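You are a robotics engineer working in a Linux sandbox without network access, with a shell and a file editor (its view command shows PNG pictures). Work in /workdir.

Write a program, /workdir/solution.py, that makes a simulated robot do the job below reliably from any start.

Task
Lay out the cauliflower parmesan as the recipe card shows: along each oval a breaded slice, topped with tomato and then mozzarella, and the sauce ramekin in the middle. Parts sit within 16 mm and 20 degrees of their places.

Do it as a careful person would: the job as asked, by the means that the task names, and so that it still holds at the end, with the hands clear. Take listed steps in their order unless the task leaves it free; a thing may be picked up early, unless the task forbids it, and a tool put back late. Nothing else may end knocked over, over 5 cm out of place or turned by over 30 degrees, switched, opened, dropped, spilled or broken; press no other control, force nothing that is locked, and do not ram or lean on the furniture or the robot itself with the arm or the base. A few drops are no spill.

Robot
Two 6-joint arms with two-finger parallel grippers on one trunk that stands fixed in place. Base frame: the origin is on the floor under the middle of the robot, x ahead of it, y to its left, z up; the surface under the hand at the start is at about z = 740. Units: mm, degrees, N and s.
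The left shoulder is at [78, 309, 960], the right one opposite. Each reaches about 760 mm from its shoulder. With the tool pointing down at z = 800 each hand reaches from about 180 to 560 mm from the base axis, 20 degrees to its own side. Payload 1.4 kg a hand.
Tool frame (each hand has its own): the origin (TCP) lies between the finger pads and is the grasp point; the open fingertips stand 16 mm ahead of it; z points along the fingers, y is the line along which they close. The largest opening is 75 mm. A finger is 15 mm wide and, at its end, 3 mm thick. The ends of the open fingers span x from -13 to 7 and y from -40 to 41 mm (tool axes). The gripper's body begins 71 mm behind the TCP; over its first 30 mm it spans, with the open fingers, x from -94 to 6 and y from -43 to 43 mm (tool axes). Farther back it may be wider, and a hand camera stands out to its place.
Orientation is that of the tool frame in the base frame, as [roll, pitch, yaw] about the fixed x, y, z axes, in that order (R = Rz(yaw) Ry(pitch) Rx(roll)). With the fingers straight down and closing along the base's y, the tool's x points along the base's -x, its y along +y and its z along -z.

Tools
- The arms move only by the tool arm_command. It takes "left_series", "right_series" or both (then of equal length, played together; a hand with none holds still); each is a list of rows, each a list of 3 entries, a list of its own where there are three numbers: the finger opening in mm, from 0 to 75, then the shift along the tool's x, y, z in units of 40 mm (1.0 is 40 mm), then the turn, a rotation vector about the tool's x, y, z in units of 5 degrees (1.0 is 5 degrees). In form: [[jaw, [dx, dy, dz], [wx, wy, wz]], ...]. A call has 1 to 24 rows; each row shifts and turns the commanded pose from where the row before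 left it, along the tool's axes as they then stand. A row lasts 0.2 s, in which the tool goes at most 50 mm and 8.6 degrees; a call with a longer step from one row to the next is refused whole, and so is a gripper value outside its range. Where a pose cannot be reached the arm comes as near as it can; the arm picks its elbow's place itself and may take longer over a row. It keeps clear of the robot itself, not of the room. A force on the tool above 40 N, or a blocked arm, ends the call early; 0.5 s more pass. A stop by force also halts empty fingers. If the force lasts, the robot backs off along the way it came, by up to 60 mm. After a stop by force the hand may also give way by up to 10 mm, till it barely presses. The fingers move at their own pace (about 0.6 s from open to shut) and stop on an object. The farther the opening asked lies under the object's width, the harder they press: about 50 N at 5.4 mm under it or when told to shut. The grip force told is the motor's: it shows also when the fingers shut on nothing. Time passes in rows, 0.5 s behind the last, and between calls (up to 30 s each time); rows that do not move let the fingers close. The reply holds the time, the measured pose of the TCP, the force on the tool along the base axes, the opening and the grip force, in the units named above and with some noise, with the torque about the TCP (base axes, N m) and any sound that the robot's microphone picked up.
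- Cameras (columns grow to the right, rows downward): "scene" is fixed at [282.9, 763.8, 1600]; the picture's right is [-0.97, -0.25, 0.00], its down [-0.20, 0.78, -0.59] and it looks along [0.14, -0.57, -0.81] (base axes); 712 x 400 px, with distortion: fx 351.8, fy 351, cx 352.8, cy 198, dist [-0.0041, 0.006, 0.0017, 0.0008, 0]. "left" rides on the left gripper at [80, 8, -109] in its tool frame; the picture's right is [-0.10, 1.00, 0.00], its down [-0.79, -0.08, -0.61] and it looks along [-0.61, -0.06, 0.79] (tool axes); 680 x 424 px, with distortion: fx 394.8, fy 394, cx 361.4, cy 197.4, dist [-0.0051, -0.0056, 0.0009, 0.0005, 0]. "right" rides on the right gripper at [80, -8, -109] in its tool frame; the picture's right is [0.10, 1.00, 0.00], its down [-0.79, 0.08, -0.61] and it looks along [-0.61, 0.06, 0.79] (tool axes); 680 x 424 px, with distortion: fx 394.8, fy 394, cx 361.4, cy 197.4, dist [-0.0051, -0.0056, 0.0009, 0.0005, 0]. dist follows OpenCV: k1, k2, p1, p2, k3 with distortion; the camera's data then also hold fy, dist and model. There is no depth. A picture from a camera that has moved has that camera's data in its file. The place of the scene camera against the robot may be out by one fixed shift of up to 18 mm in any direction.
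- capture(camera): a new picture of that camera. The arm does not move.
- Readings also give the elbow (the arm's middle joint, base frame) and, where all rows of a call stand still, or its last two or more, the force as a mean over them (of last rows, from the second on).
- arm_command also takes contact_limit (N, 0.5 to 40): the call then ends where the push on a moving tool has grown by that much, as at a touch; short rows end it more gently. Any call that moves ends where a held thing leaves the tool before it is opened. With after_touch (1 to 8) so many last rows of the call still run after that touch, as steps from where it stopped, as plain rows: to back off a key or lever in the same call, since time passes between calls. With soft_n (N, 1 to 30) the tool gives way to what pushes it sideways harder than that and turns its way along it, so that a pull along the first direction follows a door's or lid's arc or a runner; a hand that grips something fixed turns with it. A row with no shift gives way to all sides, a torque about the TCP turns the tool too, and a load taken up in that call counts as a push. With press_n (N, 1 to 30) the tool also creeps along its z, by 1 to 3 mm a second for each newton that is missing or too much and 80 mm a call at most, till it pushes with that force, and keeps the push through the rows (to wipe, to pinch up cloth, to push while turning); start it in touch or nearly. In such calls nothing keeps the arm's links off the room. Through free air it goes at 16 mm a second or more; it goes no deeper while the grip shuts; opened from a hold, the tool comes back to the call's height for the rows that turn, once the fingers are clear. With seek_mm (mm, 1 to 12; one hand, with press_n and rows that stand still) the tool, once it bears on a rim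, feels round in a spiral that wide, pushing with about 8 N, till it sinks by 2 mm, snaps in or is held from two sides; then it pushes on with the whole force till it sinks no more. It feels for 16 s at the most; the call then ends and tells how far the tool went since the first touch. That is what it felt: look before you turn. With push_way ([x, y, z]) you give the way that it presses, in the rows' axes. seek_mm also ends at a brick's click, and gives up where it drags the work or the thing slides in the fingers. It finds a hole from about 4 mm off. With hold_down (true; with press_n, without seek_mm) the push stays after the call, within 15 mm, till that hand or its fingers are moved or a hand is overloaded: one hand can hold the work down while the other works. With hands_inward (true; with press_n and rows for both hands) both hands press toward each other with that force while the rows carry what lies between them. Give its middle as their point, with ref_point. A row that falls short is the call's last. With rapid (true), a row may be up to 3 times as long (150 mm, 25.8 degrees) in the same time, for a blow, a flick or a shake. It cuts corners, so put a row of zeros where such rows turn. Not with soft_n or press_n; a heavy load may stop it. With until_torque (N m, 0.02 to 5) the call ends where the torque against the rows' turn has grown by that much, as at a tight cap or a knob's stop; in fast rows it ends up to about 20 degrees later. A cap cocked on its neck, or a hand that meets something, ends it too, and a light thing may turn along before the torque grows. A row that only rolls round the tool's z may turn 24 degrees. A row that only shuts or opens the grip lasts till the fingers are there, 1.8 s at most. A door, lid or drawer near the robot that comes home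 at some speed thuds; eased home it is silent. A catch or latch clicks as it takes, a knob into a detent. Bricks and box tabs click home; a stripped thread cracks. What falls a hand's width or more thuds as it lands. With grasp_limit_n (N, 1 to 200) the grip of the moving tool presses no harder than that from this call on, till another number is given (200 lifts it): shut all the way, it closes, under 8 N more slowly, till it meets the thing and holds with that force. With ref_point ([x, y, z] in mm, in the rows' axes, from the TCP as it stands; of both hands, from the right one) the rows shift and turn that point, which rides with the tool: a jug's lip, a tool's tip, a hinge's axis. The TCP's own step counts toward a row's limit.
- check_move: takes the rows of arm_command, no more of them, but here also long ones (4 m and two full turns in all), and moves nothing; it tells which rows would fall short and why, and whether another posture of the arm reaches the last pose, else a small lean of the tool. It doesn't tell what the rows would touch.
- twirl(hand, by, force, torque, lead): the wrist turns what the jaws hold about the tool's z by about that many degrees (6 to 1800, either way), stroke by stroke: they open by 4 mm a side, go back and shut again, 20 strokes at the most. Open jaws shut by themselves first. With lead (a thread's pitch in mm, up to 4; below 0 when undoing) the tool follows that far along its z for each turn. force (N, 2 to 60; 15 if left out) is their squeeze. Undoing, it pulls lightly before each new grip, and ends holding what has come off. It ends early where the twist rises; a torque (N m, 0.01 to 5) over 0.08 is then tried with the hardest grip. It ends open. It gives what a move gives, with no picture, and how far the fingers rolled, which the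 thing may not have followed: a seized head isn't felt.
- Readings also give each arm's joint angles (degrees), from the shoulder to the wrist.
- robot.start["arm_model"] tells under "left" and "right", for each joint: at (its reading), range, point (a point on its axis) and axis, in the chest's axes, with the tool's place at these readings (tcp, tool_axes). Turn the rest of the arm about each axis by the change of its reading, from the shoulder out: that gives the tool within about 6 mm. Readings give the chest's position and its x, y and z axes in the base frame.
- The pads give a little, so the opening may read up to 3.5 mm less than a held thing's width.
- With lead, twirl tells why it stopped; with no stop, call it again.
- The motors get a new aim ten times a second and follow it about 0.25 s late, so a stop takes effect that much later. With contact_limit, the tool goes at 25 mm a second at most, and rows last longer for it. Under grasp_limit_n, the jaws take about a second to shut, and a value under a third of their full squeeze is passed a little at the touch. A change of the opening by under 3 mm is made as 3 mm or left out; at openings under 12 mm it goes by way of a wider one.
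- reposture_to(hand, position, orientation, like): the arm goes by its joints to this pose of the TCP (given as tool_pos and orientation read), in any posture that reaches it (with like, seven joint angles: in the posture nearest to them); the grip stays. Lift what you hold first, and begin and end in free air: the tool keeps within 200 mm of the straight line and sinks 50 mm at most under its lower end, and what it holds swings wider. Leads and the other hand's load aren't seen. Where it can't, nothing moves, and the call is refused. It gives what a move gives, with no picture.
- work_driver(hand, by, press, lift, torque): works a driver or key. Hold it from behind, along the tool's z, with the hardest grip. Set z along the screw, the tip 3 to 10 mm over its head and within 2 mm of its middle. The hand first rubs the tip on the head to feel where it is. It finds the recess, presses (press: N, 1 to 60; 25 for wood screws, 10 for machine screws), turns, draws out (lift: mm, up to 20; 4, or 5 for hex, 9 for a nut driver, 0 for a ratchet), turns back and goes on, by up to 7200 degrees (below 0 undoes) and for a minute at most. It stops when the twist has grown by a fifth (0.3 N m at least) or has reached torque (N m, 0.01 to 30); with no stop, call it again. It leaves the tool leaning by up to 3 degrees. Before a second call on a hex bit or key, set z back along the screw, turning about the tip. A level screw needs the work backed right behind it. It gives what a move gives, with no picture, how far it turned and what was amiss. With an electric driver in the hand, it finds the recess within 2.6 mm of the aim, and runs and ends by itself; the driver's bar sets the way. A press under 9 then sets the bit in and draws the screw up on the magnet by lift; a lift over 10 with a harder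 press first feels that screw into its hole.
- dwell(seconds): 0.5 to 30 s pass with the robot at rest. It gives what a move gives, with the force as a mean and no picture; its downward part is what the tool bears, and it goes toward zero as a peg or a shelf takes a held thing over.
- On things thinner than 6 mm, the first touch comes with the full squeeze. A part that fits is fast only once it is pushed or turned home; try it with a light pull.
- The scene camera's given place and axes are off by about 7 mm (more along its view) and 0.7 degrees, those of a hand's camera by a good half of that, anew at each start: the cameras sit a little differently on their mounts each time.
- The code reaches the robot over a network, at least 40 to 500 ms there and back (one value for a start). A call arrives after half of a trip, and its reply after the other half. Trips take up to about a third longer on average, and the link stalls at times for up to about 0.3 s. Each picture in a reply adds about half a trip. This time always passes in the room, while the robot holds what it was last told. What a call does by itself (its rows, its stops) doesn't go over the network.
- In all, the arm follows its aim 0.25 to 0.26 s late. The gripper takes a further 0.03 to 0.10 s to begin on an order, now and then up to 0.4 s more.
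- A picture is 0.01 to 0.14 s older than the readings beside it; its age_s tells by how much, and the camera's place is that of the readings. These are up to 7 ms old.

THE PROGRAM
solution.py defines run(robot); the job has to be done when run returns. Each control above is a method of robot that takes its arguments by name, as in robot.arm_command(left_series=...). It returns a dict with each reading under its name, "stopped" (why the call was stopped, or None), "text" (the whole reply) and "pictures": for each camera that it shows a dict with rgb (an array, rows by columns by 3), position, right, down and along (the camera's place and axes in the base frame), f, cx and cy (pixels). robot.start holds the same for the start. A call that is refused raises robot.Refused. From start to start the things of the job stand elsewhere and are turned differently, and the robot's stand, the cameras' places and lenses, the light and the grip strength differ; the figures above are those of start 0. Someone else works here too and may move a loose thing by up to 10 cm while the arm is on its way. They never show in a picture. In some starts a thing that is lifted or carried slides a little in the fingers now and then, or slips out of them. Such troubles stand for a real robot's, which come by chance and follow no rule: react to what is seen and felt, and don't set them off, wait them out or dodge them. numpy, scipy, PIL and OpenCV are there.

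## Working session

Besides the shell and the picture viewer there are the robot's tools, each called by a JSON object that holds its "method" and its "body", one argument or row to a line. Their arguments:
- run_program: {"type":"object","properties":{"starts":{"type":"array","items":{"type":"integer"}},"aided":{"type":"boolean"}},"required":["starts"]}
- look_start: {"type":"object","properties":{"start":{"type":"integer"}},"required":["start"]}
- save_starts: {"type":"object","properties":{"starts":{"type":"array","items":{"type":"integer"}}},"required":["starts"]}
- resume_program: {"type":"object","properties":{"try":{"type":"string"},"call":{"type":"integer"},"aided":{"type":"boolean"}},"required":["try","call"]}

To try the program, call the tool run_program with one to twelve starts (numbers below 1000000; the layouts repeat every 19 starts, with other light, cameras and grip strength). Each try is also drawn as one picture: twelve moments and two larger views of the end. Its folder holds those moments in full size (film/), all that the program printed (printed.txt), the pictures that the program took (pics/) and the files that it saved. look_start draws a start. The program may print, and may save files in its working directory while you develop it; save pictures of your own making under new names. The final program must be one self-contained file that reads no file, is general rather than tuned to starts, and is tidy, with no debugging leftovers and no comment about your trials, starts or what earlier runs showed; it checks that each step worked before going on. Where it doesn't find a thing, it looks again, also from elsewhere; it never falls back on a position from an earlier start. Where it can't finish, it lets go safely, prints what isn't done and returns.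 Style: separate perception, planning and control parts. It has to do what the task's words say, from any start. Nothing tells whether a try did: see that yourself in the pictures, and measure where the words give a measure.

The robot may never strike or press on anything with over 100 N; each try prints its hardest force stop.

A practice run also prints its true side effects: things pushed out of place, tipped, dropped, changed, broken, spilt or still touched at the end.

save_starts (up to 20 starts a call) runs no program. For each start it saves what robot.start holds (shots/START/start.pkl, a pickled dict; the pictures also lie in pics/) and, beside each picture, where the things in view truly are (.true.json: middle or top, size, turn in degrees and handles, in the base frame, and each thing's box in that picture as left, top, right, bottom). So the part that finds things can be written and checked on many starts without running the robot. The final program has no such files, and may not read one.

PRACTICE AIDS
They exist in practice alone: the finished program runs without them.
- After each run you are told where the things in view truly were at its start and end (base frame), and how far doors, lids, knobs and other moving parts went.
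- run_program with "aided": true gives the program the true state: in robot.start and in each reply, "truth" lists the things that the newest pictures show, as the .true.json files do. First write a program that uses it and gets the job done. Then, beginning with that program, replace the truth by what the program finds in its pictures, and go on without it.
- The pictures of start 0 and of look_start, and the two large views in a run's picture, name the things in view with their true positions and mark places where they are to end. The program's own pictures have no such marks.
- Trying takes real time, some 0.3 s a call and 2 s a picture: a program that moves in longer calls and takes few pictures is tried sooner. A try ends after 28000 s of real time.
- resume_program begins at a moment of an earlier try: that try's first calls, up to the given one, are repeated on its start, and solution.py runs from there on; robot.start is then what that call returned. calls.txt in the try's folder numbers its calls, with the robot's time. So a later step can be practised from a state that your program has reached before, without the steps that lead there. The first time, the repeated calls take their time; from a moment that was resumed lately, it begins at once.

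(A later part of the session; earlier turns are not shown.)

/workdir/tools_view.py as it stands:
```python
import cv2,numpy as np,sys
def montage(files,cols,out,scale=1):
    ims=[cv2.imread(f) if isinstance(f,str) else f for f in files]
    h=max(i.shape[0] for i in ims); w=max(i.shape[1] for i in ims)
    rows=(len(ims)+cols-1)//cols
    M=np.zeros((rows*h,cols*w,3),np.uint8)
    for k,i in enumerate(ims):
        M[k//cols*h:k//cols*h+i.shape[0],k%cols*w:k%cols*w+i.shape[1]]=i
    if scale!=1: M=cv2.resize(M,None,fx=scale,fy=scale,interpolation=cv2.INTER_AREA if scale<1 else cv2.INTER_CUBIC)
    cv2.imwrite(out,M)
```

View /workdir/tmp/m1.png

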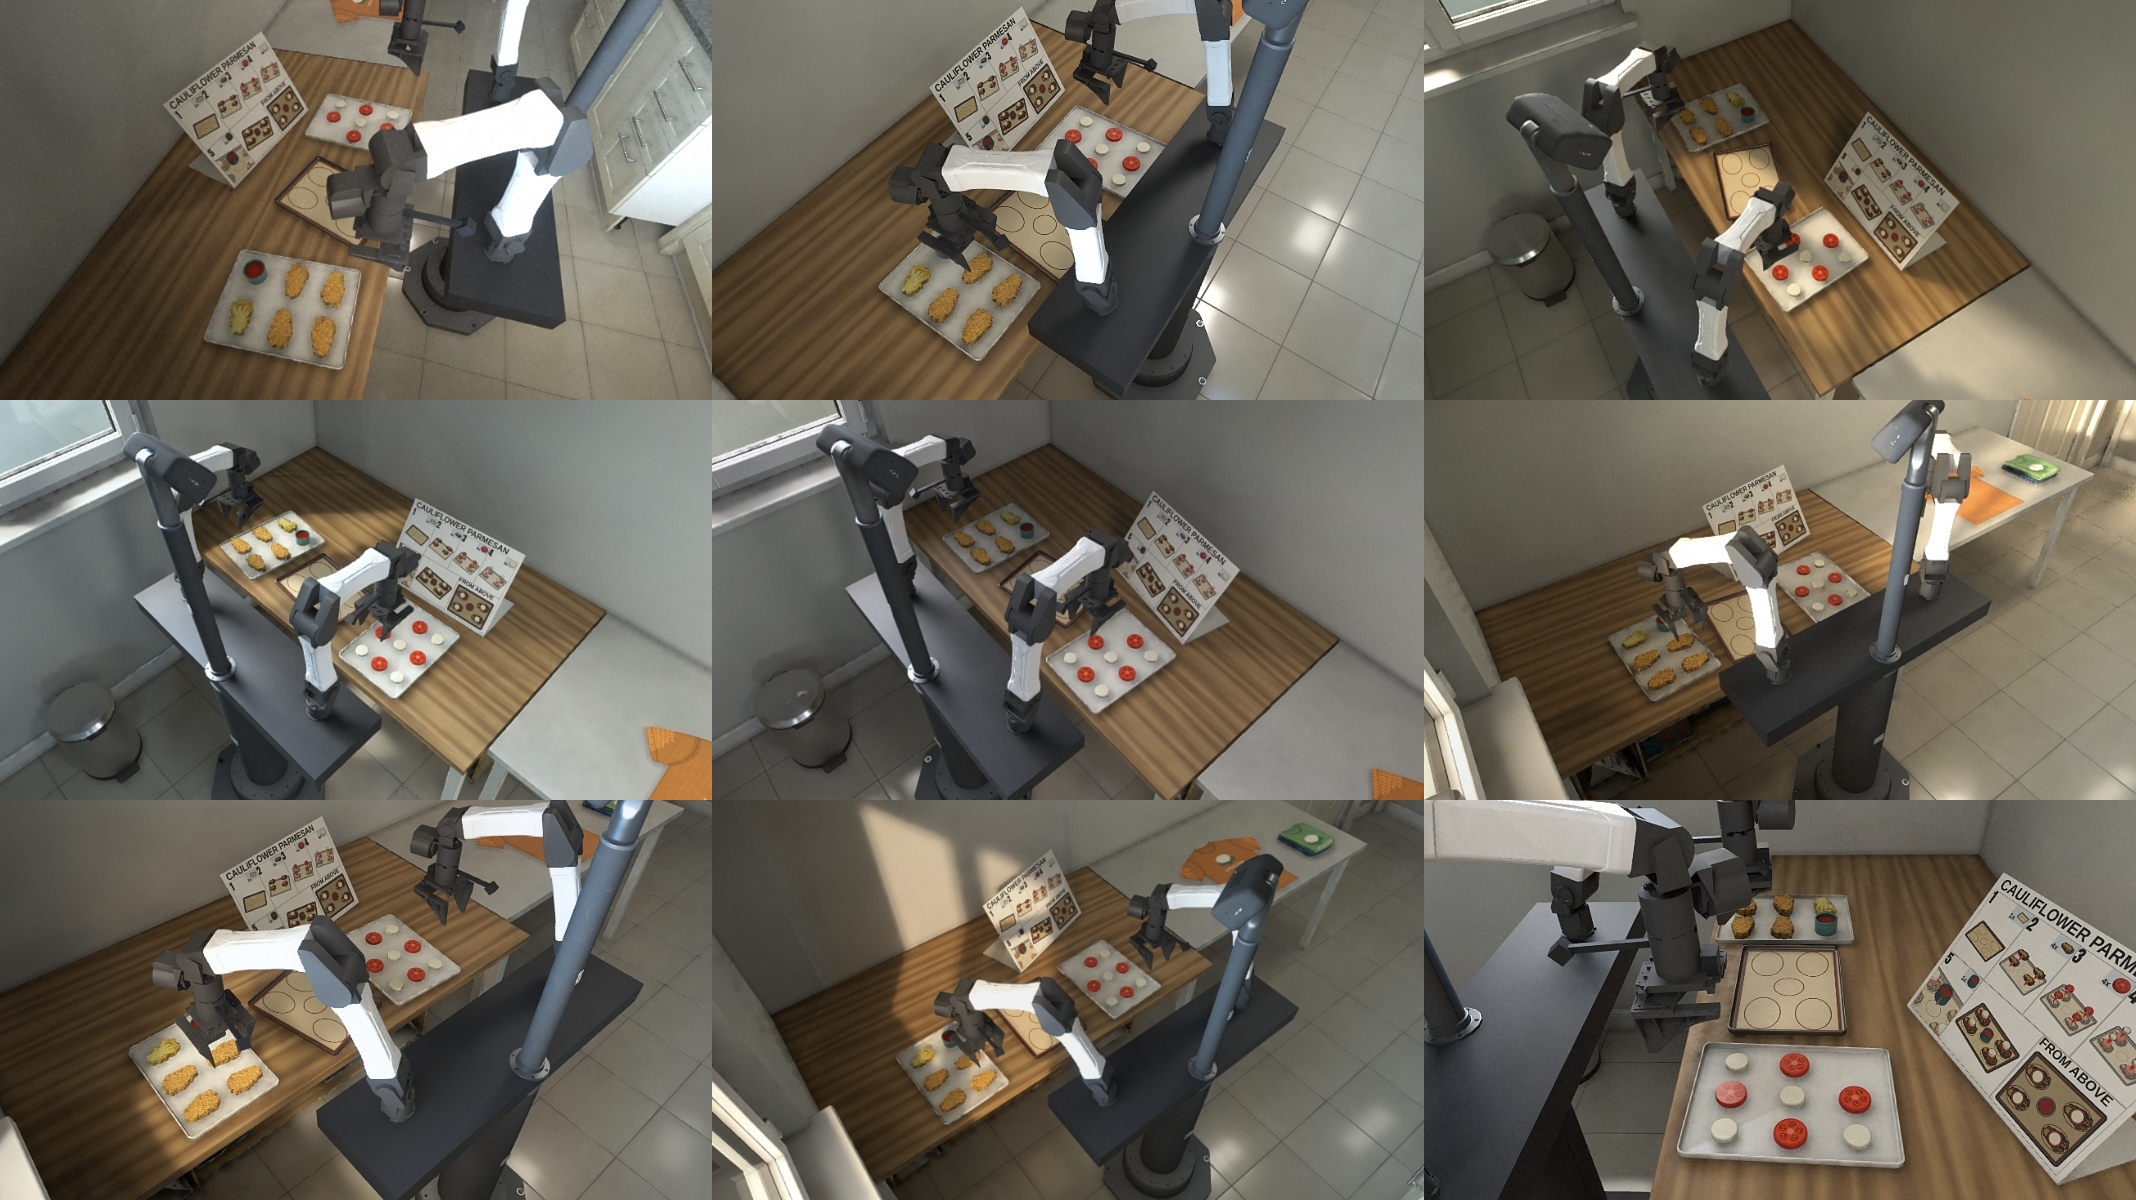

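View /workdir/tmp/m2.png

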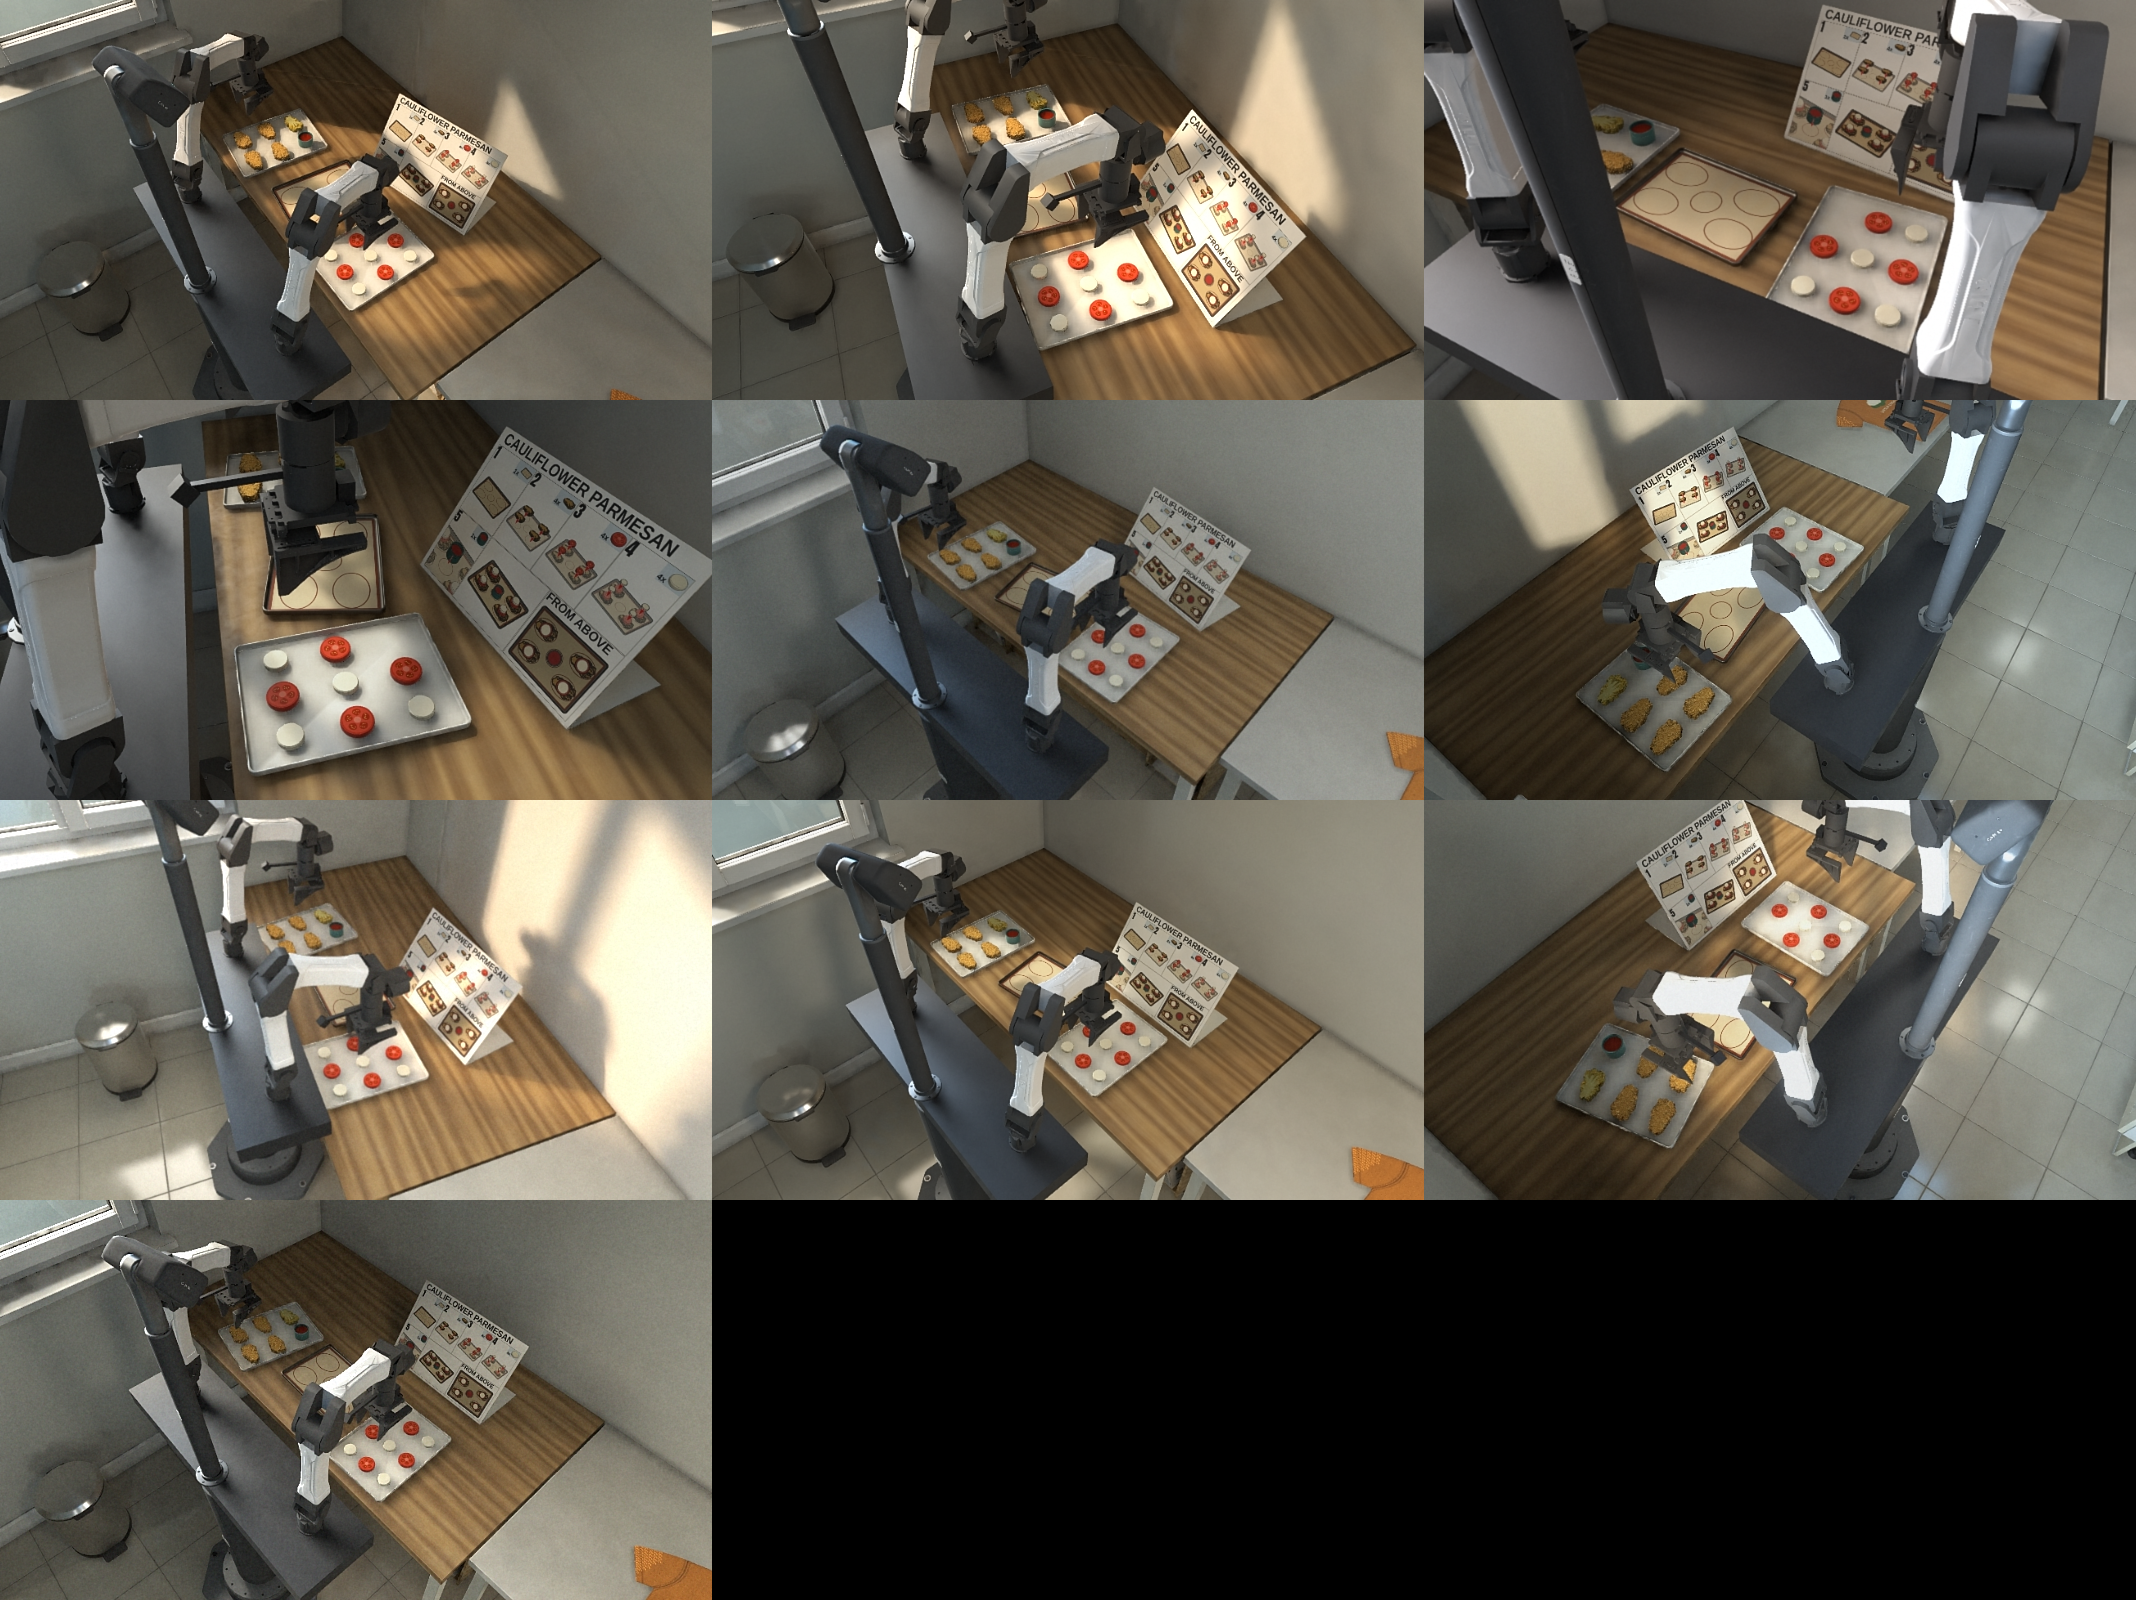

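```bash
cd /workdir; python3 -c "
from tools_view import *
a=cv2.imread('shots/12/pics/000_scene.png')[10:340,410:712]
b=cv2.imread('shots/8/pics/000_scene.png')[60:390,470:712]
montage([a,b],2,'tmp/m1.png',3)
montage([f'shots/{s}/pics/000_{c}.png' for s in (2,6,8,10,15,17) for c in ('left','right')],3,'tmp/m2.png')
"
```

```text
(no output)
```

View /workdir/tmp/m1.png

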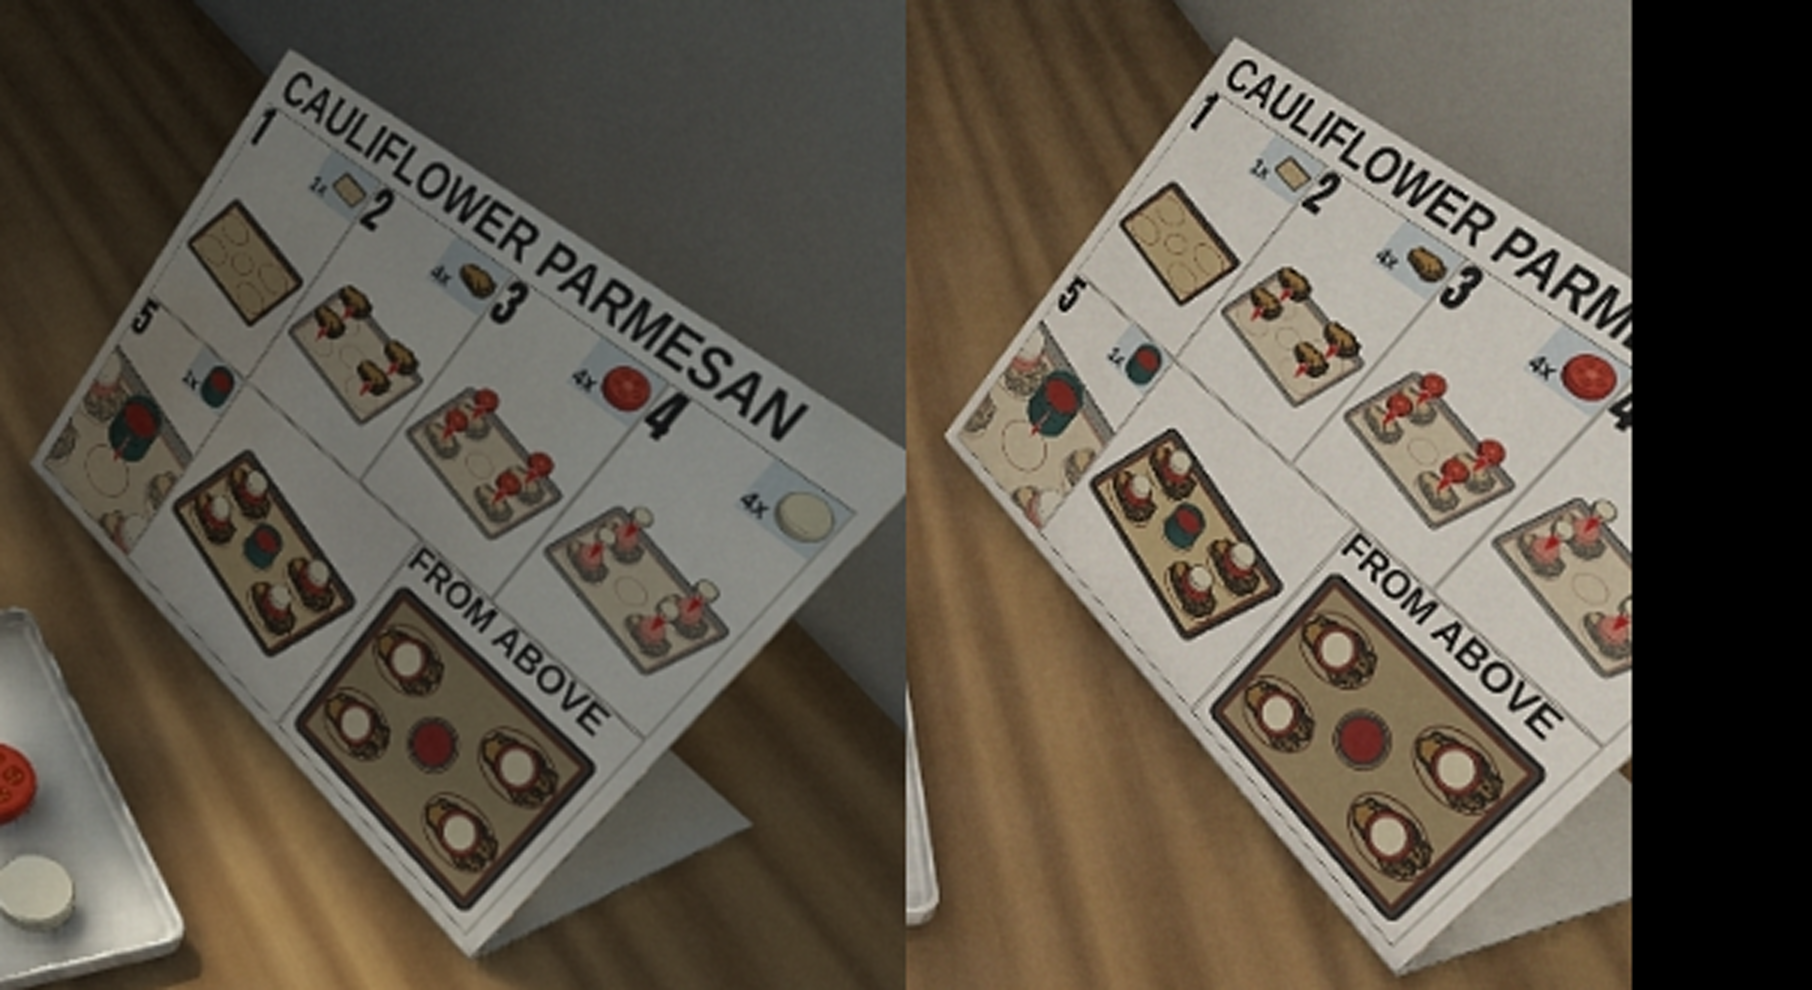

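View /workdir/tmp/m2.png

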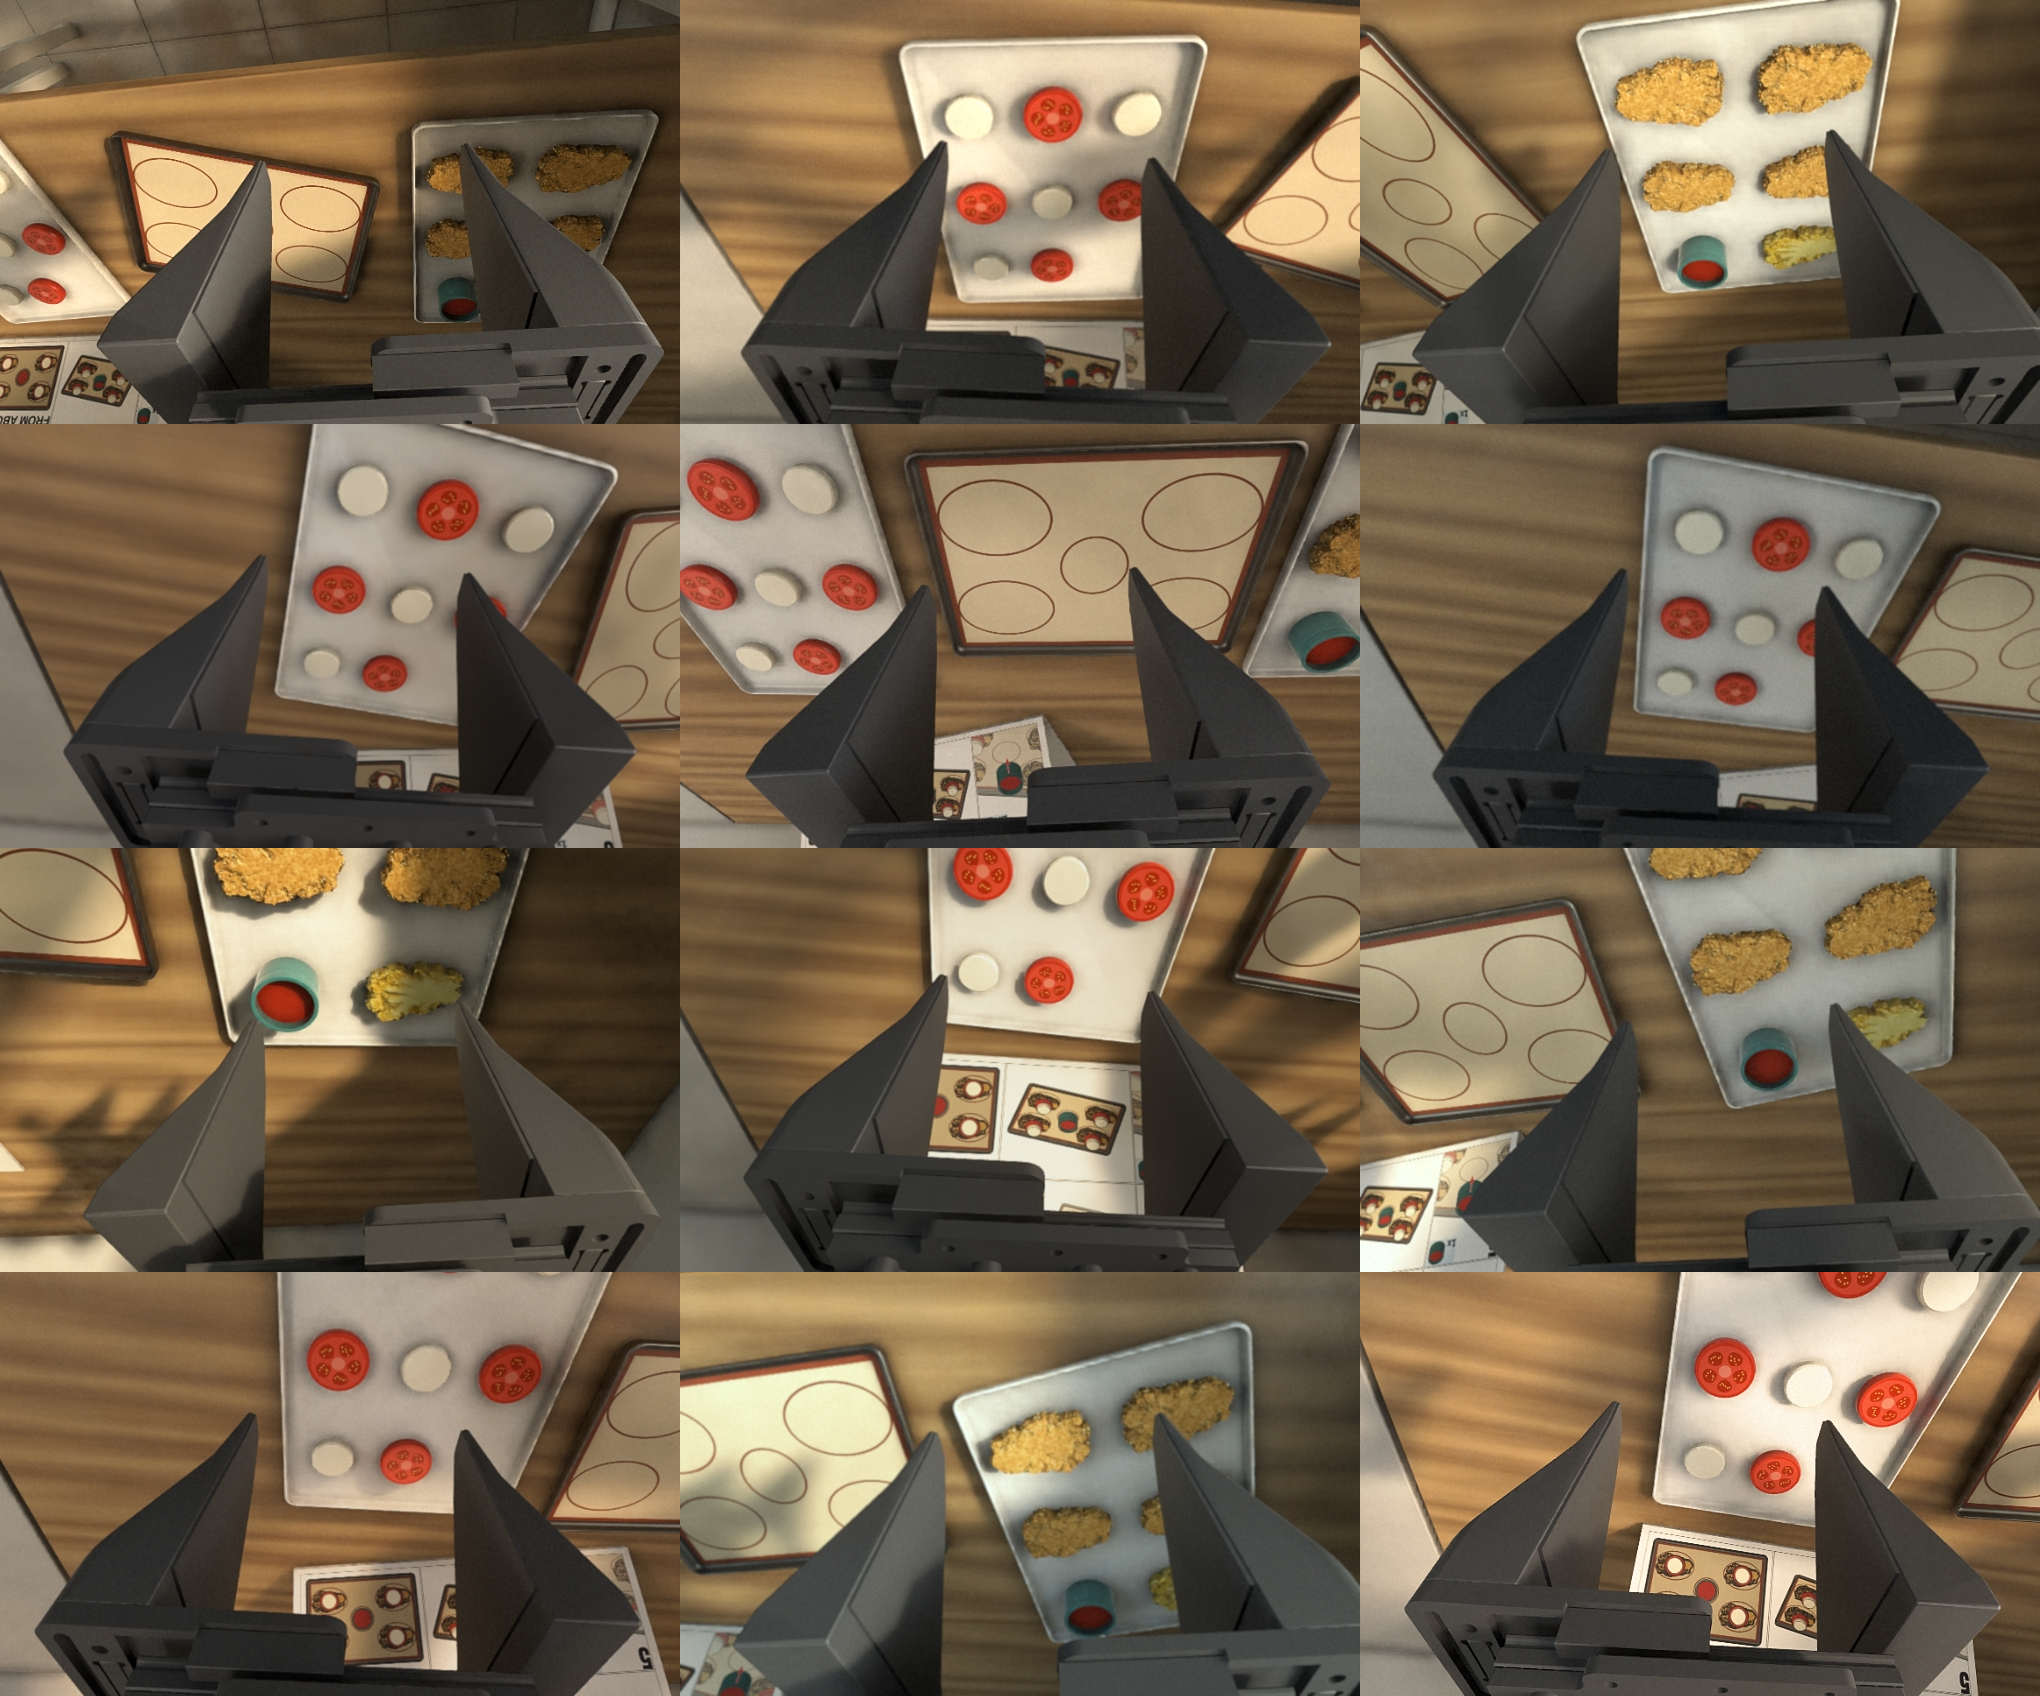

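```bash
cd /workdir; cat > kin.py <<'E'
import numpy as np, pickle
from scipy.spatial.transform import Rotation as Rot
def rot(v):
    a=np.linalg.norm(v)
    if a<1e-12: return np.eye(3)
    k=np.asarray(v)/a; K=np.array([[0,-k[2],k[1]],[k[2],0,-k[0]],[-k[1],k[0],0]])
    return np.eye(3)+np.sin(a)*K+(1-np.cos(a))*K@K
class Chain:
    def __init__(s,m,chest=(0,0,960.)):
        idx=[i for i in range(7) if np.linalg.norm(m['axis'][i])>0.5]; s.idx=idx
        s.at=np.array(m['at'])[idx]; s.rng=np.array(m['range'])[idx]
        s.pt=np.array(m['point'])[idx]+chest; s.ax=np.array(m['axis'])[idx]; s.ax/=np.linalg.norm(s.ax,axis=1)[:,None]
        s.tcp=np.array(m['tcp'])+chest; U,_,V=np.linalg.svd(np.array(m['tool_axes']).T); s.R0=U@V
    def fk(s,q,full=False):
        R=np.eye(3); t=np.zeros(3); P=[];A=[]
        for i in range(6):
            P.append(R@s.pt[i]+t); A.append(R@s.ax[i])
            Ri=rot(s.ax[i]*np.radians(q[i]-s.at[i])); t=t+R@(s.pt[i]-Ri@s.pt[i]); R=R@Ri
        p=R@s.tcp+t
        if full: return p,R@s.R0,np.array(P),np.array(A)
        return p,R@s.R0
E
python3 -c "
from kin import *
np.set_printoptions(precision=2,suppress=True)
for st in (0,5,8):
  d=pickle.load(open(f'shots/{st}/start.pkl','rb'))
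  for h in ('left','right'):
    c=Chain(d['arm_model'][h])
    p,R,P,A=c.fk([0,0,90,90,90,0],True)
    print(st,h,p,R.ravel());print(np.c_[P,A]) if st==0 else None
    pic=d['pictures'][h]; Rt=Rot.from_euler('xyz',d[h+'_orientation'],degrees=True).as_matrix()
    print(Rt.T@(pic['position']-d[h+'_tool_pos']),Rt.T@pic['right'],Rt.T@pic['down'],Rt.T@pic['along'],pic['f'],pic['fy'],pic['cx'],pic['cy'],pic['dist'],pic['rgb'].shape)
"
```

```text
0 left [ 281.03  299.92 1043.69] [-1.  0.  0.  0.  1. -0. -0. -0. -1.]
[[  60.    300.    919.1     0.      0.     -1.  ]
 [  79.99  299.98  960.      0.      1.      0.  ]
 [  80.04  300.   1223.96    0.      1.     -0.  ]
 [ 324.95  300.01 1284.06    0.      1.      0.  ]
 [ 364.49  300.   1210.      1.     -0.      0.  ]
 [ 324.99  299.97 1174.74   -0.      0.      1.  ]]
[  80.82    7.72 -109.33] [-0.1  1.  -0. ] [-0.79 -0.08 -0.61] [-0.61 -0.06  0.79] 394.8 394.0 361.4 197.4 [-0.01 -0.01  0.    0.    0.  ] (424, 680, 3)
0 right [ 281.03 -300.   1043.65] [-1.  0. -0.  0.  1. -0.  0. -0. -1.]
[[  60.   -300.    919.1     0.      0.      1.  ]
 [  80.01 -299.97  960.     -0.      1.      0.  ]
 [  79.98 -299.99 1224.03   -0.      1.      0.  ]
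 [ 325.02 -299.98 1283.96   -0.      1.     -0.  ]
 [ 364.51 -299.97 1209.96   -1.     -0.      0.  ]
 [ 325.05 -300.01 1174.65   -0.      0.     -1.  ]]
[  79.93   -7.02 -109.35] [0.1 1.  0. ] [-0.79  0.08 -0.61] [-0.61  0.06  0.79] 394.8 394.0 361.4 197.4 [-0.01 -0.01  0.    0.    0.  ] (424, 680, 3)
5 left [ 281.07  300.01 1043.65] [-1. -0. -0. -0.  1.  0.  0.  0. -1.]
[  79.48    8.23 -109.49] [-0.1  1.   0. ] [-0.79 -0.08 -0.61] [-0.61 -0.06  0.79] 394.8 394.0 361.4 197.4 [-0.01 -0.01  0.    0.    0.  ] (424, 680, 3)
5 right [ 280.93 -299.98 1043.72] [-1. -0.  0. -0.  1. -0. -0. -0. -1.]
[  80.4    -8.41 -108.98] [0.1 1.  0. ] [-0.79  0.08 -0.61] [-0.61  0.06  0.79] 394.8 394.0 361.4 197.4 [-0.01 -0.01  0.    0.    0.  ] (424, 680, 3)
8 left [ 281.05  299.99 1043.68] [-1.  0. -0.  0.  1. -0.  0. -0. -1.]
[  80.75    7.87 -109.42] [-0.1  1.   0. ] [-0.79 -0.07 -0.61] [-0.61 -0.06  0.79] 394.8 394.0 361.4 197.4 [-0.01 -0.01  0.    0.    0.  ] (424, 680, 3)
8 right [ 281.01 -300.06 1043.74] [-1.  0.  0.  0.  1.  0. -0.  0. -1.]
[  79.49   -7.47 -109.28] [0.1 1.  0. ] [-0.79  0.08 -0.61] [-0.61  0.06  0.79] 394.8 394.0 361.4 197.4 [-0.01 -0.01  0.    0.    0.  ] (424, 680, 3)
```

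```bash
cd /workdir; cat > solution.py <<'E'
import numpy as np, pickle, time
from scipy.spatial.transform import Rotation as Rot
def run(robot):
    log=[]
    def show(tag,r):
        print(tag, list(r['pictures'].keys()) if 'pictures' in r else None, r['time_s'] if 'time_s' in r else None, r.get('stopped'), r.get('left_tool_pos'), r.get('left_orientation'), r.get('left_force'), r.get('left_grip_width'))
        log.append((tag,r))
    show('start',robot.start)
    print(dir(robot))
    z=[75,[0,0,0],[0,0,0]]
    for i in range(3):
        t=time.time(); r=robot.arm_command(left_series=[z]); show('zero',r); print(time.time()-t)
    print(r['text']); print(r.keys())
    r=robot.arm_command(left_series=[[75,[0,0,0.5],[0,0,0]]]*5); show('down100',r)
    r=robot.arm_command(left_series=[z]); show('zero',r)
    r=robot.arm_command(left_series=[[75,[0,0,-0.5],[0,0,0]]]*5); show('up100',r)
    r=robot.arm_command(left_series=[z]); show('zero',r)
    for i in range(5):
        r=robot.arm_command(left_series=[[75,[0,0,0.05],[0,0,0]]]); show('down2',r)
    for i in range(5):
        r=robot.arm_command(left_series=[[75,[0,0.05,0],[0,0,0]]]); show('y2',r)
    r=robot.arm_command(left_series=[[75,[-1,0,0],[0,0,0]]]*3); show('fwd120',r)
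    r=robot.dwell(seconds=1); show('dwell',r); print(r['text'])
    r=robot.check_move(left_series=[[75,[-1,0,0],[0,0,0]]]*8); print(r)
    t=time.time(); r=robot.capture(camera='left'); show('cap',r); print(r['text'],time.time()-t)
    r=robot.reposture_to(hand='left',position=[400,300,900],orientation=[180,0,180]); show('repost',r); print(r['text'])
    r=robot.arm_command(left_series=[z]); show('zero',r)
    r=robot.arm_command(left_series=[[0,[0,0,0],[0,0,0]]]); show('shut',r); print(r['text'])
    r=robot.capture(camera='left'); show('cap',r)
    print(r.get('truth'))
E
```

```text
(no output)
```

{"method": "run_program", "body": {
  "starts": [0],
  "aided": true
}}

```text
start 0: the program ran to its end; ended at 21 s after 25 calls; force stops 0; side effects: none; picture: runs/003_start0/film.png
truly, at the start (base frame, mm): lined baking sheet middle [495.0, 171.0, 747.0], turned -19.0 degrees; breaded cauliflower slice middle [416.0, 562.0, 753.0], turned -83.0 degrees; tomato slice middle [404.0, -169.0, 749.0], turned -94.0 degrees; vegan mozzarella slice middle [409.0, -96.0, 749.0], turned -94.0 degrees; breaded cauliflower slice middle [423.0, 444.0, 753.0], turned 90.0 degrees; tomato slice middle [509.0, -102.0, 749.0], turned -44.0 degrees; vegan mozzarella slice middle [399.0, -241.0, 749.0], turned -94.0 degrees; breaded cauliflower slice middle [516.0, 568.0, 753.0], turned 97.0 degrees; tomato slice middle [499.0, -248.0, 749.0], turned 6.0 degrees; vegan mozzarella slice middle [504.0, -175.0, 749.0], turned -94.0 degrees; breaded cauliflower slice middle [523.0, 450.0, 753.0], turned -90.0 degrees; tomato slice middle [604.0, -181.0, 749.0], turned 56.0 degrees; vegan mozzarella slice middle [599.0, -254.0, 749.0], turned -94.0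 degrees; sauce ramekin middle [628.0, 455.0, 762.0], turned -87.0 degrees; topping tray middle [504.0, -175.0, 747.0], turned -94.0 degrees; cauliflower tray middle [525.0, 509.0, 747.0], turned -87.0 degrees
truly, at the end (base frame, mm): lined baking sheet middle [495.0, 171.0, 747.0], turned -19.0 degrees; breaded cauliflower slice middle [416.0, 562.0, 753.0], turned -83.0 degrees; tomato slice middle [404.0, -169.0, 749.0], turned -94.0 degrees; vegan mozzarella slice middle [409.0, -96.0, 749.0], turned -94.0 degrees; breaded cauliflower slice middle [423.0, 444.0, 753.0], turned 90.0 degrees; tomato slice middle [509.0, -102.0, 749.0], turned -44.0 degrees; vegan mozzarella slice middle [399.0, -241.0, 749.0], turned -94.0 degrees; breaded cauliflower slice middle [516.0, 568.0, 753.0], turned 97.0 degrees; tomato slice middle [499.0, -248.0, 749.0], turned 6.0 degrees; vegan mozzarella slice middle [504.0, -175.0, 749.0], turned -94.0 degrees; breaded cauliflower slice middle [523.0, 450.0, 753.0], turned -90.0 degrees; tomato slice middle [604.0, -181.0, 749.0], turned 56.0 degrees; vegan mozzarella slice middle [599.0, -254.0, 749.0], turned -94.0 degrees; sauce ramekin middle [628.0, 455.0, 762.0], turned -87.0 degrees; cauliflower tray middle [525.0, 509.0, 747.0], turned -87.0 degrees; topping tray middle [504.0, -175.0, 747.0], turned -94.0 degrees
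 959.9]
chest axes: [[1.0, 0.0, 0.0], [0.0, 1.0, 0.0], [0.0, 0.0, 1.0]]
cap ['left'] None None None None None None
[{'name': 'lined baking sheet', 'centre': [495.0, 171.0, 747.0], 'size': [304.0, 224.0, 14.0], 'yaw': -19.0, 'tilt': 0, 'foot_top_z': [740.0, 754.0]}, {'name': 'breaded cauliflower slice', 'centre': [416.0, 562.0, 753.0], 'size': [92.0, 58.0, 18.0], 'yaw': -83.0, 'tilt': 0, 'foot_top_z': [744.0, 762.0]}, {'name': 'tomato slice', 'centre': [404.0, -169.0, 749.0], 'size': [52.0, 52.0, 11.0], 'yaw': -94.0, 'tilt': 0, 'foot_top_z': [744.0, 755.0]}, {'name': 'vegan mozzarella slice', 'centre': [409.0, -96.0, 749.0], 'size': [41.0, 41.0, 11.0], 'yaw': -94.0, 'tilt': 0, 'foot_top_z': [744.0, 755.0]}, {'name': 'breaded cauliflower slice', 'centre': [423.0, 444.0, 753.0], 'size': [92.0, 58.0, 18.0], 'yaw': 90.0, 'tilt': 0, 'foot_top_z': [744.0, 762.0]}, {'name': 'tomato slice', 'centre': [509.0, -102.0, 749.0], 'size': [52.0, 52.0, 11.0], 'yaw': -44.0, 'tilt': 0, 'foot_top_z': [744.0, 755.0]}, {'name': 'vegan mozzarella slice', 'centre': [399.0, -241.0, 749.0], 'size': [41.0, 41.0, 11.0], 'yaw': -94.0, 'tilt': 0, 'foot_top_z': [744.0, 755.0]}, {'name': 'breaded cauliflower slice', 'centre': [516.0, 568.0, 753.0], 'size': [92.0, 58.0, 18.0], 'yaw': 97.0, 'tilt': 0, 'foot_top_z': [744.0, 762.0]}, {'name': 'tomato slice', 'centre': [499.0, -248.0, 749.0], 'size': [52.0, 52.0, 11.0], 'yaw': 6.0, 'tilt': 0, 'foot_top_z': [744.0, 755.0]}, {'name': 'vegan mozzarella slice', 'centre': [504.0, -175.0, 749.0], 'size': [41.0, 41.0, 11.0], 'yaw': -94.0, 'tilt': 0, 'foot_top_z': [744.0, 755.0]}, {'name': 'breaded cauliflower slice', 'centre': [523.0, 450.0, 753.0], 'size': [92.0, 58.0, 18.0], 'yaw': -90.0, 'tilt': 0, 'foot_top_z': [744.0, 762.0]}, {'name': 'tomato slice', 'centre':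 [604.0, -181.0, 749.0], 'size': [52.0, 52.0, 11.0], 'yaw': 56.0, 'tilt': 0, 'foot_top_z': [744.0, 755.0]}, {'name': 'vegan mozzarella slice', 'centre': [599.0, -254.0, 749.0], 'size': [41.0, 41.0, 11.0], 'yaw': -94.0, 'tilt': 0, 'foot_top_z': [744.0, 755.0]}, {'name': 'sauce ramekin', 'centre': [628.0, 455.0, 762.0], 'size': [56.0, 56.0, 36.0], 'yaw': -87.0, 'tilt': 0, 'foot_top_z': [744.0, 780.0]}, {'name': 'cauliflower tray', 'centre': [525.0, 509.0, 747.0], 'size': [240.0, 330.0, 14.0], 'yaw': -87.0, 'tilt': 0, 'foot_top_z': [740.0, 754.0]}, {'name': 'topping tray', 'centre': [504.0, -175.0, 747.0], 'size': [240.0, 330.0, 14.0], 'yaw': -94.0, 'tilt': 0, 'foot_top_z': [740.0, 754.0]}]
```

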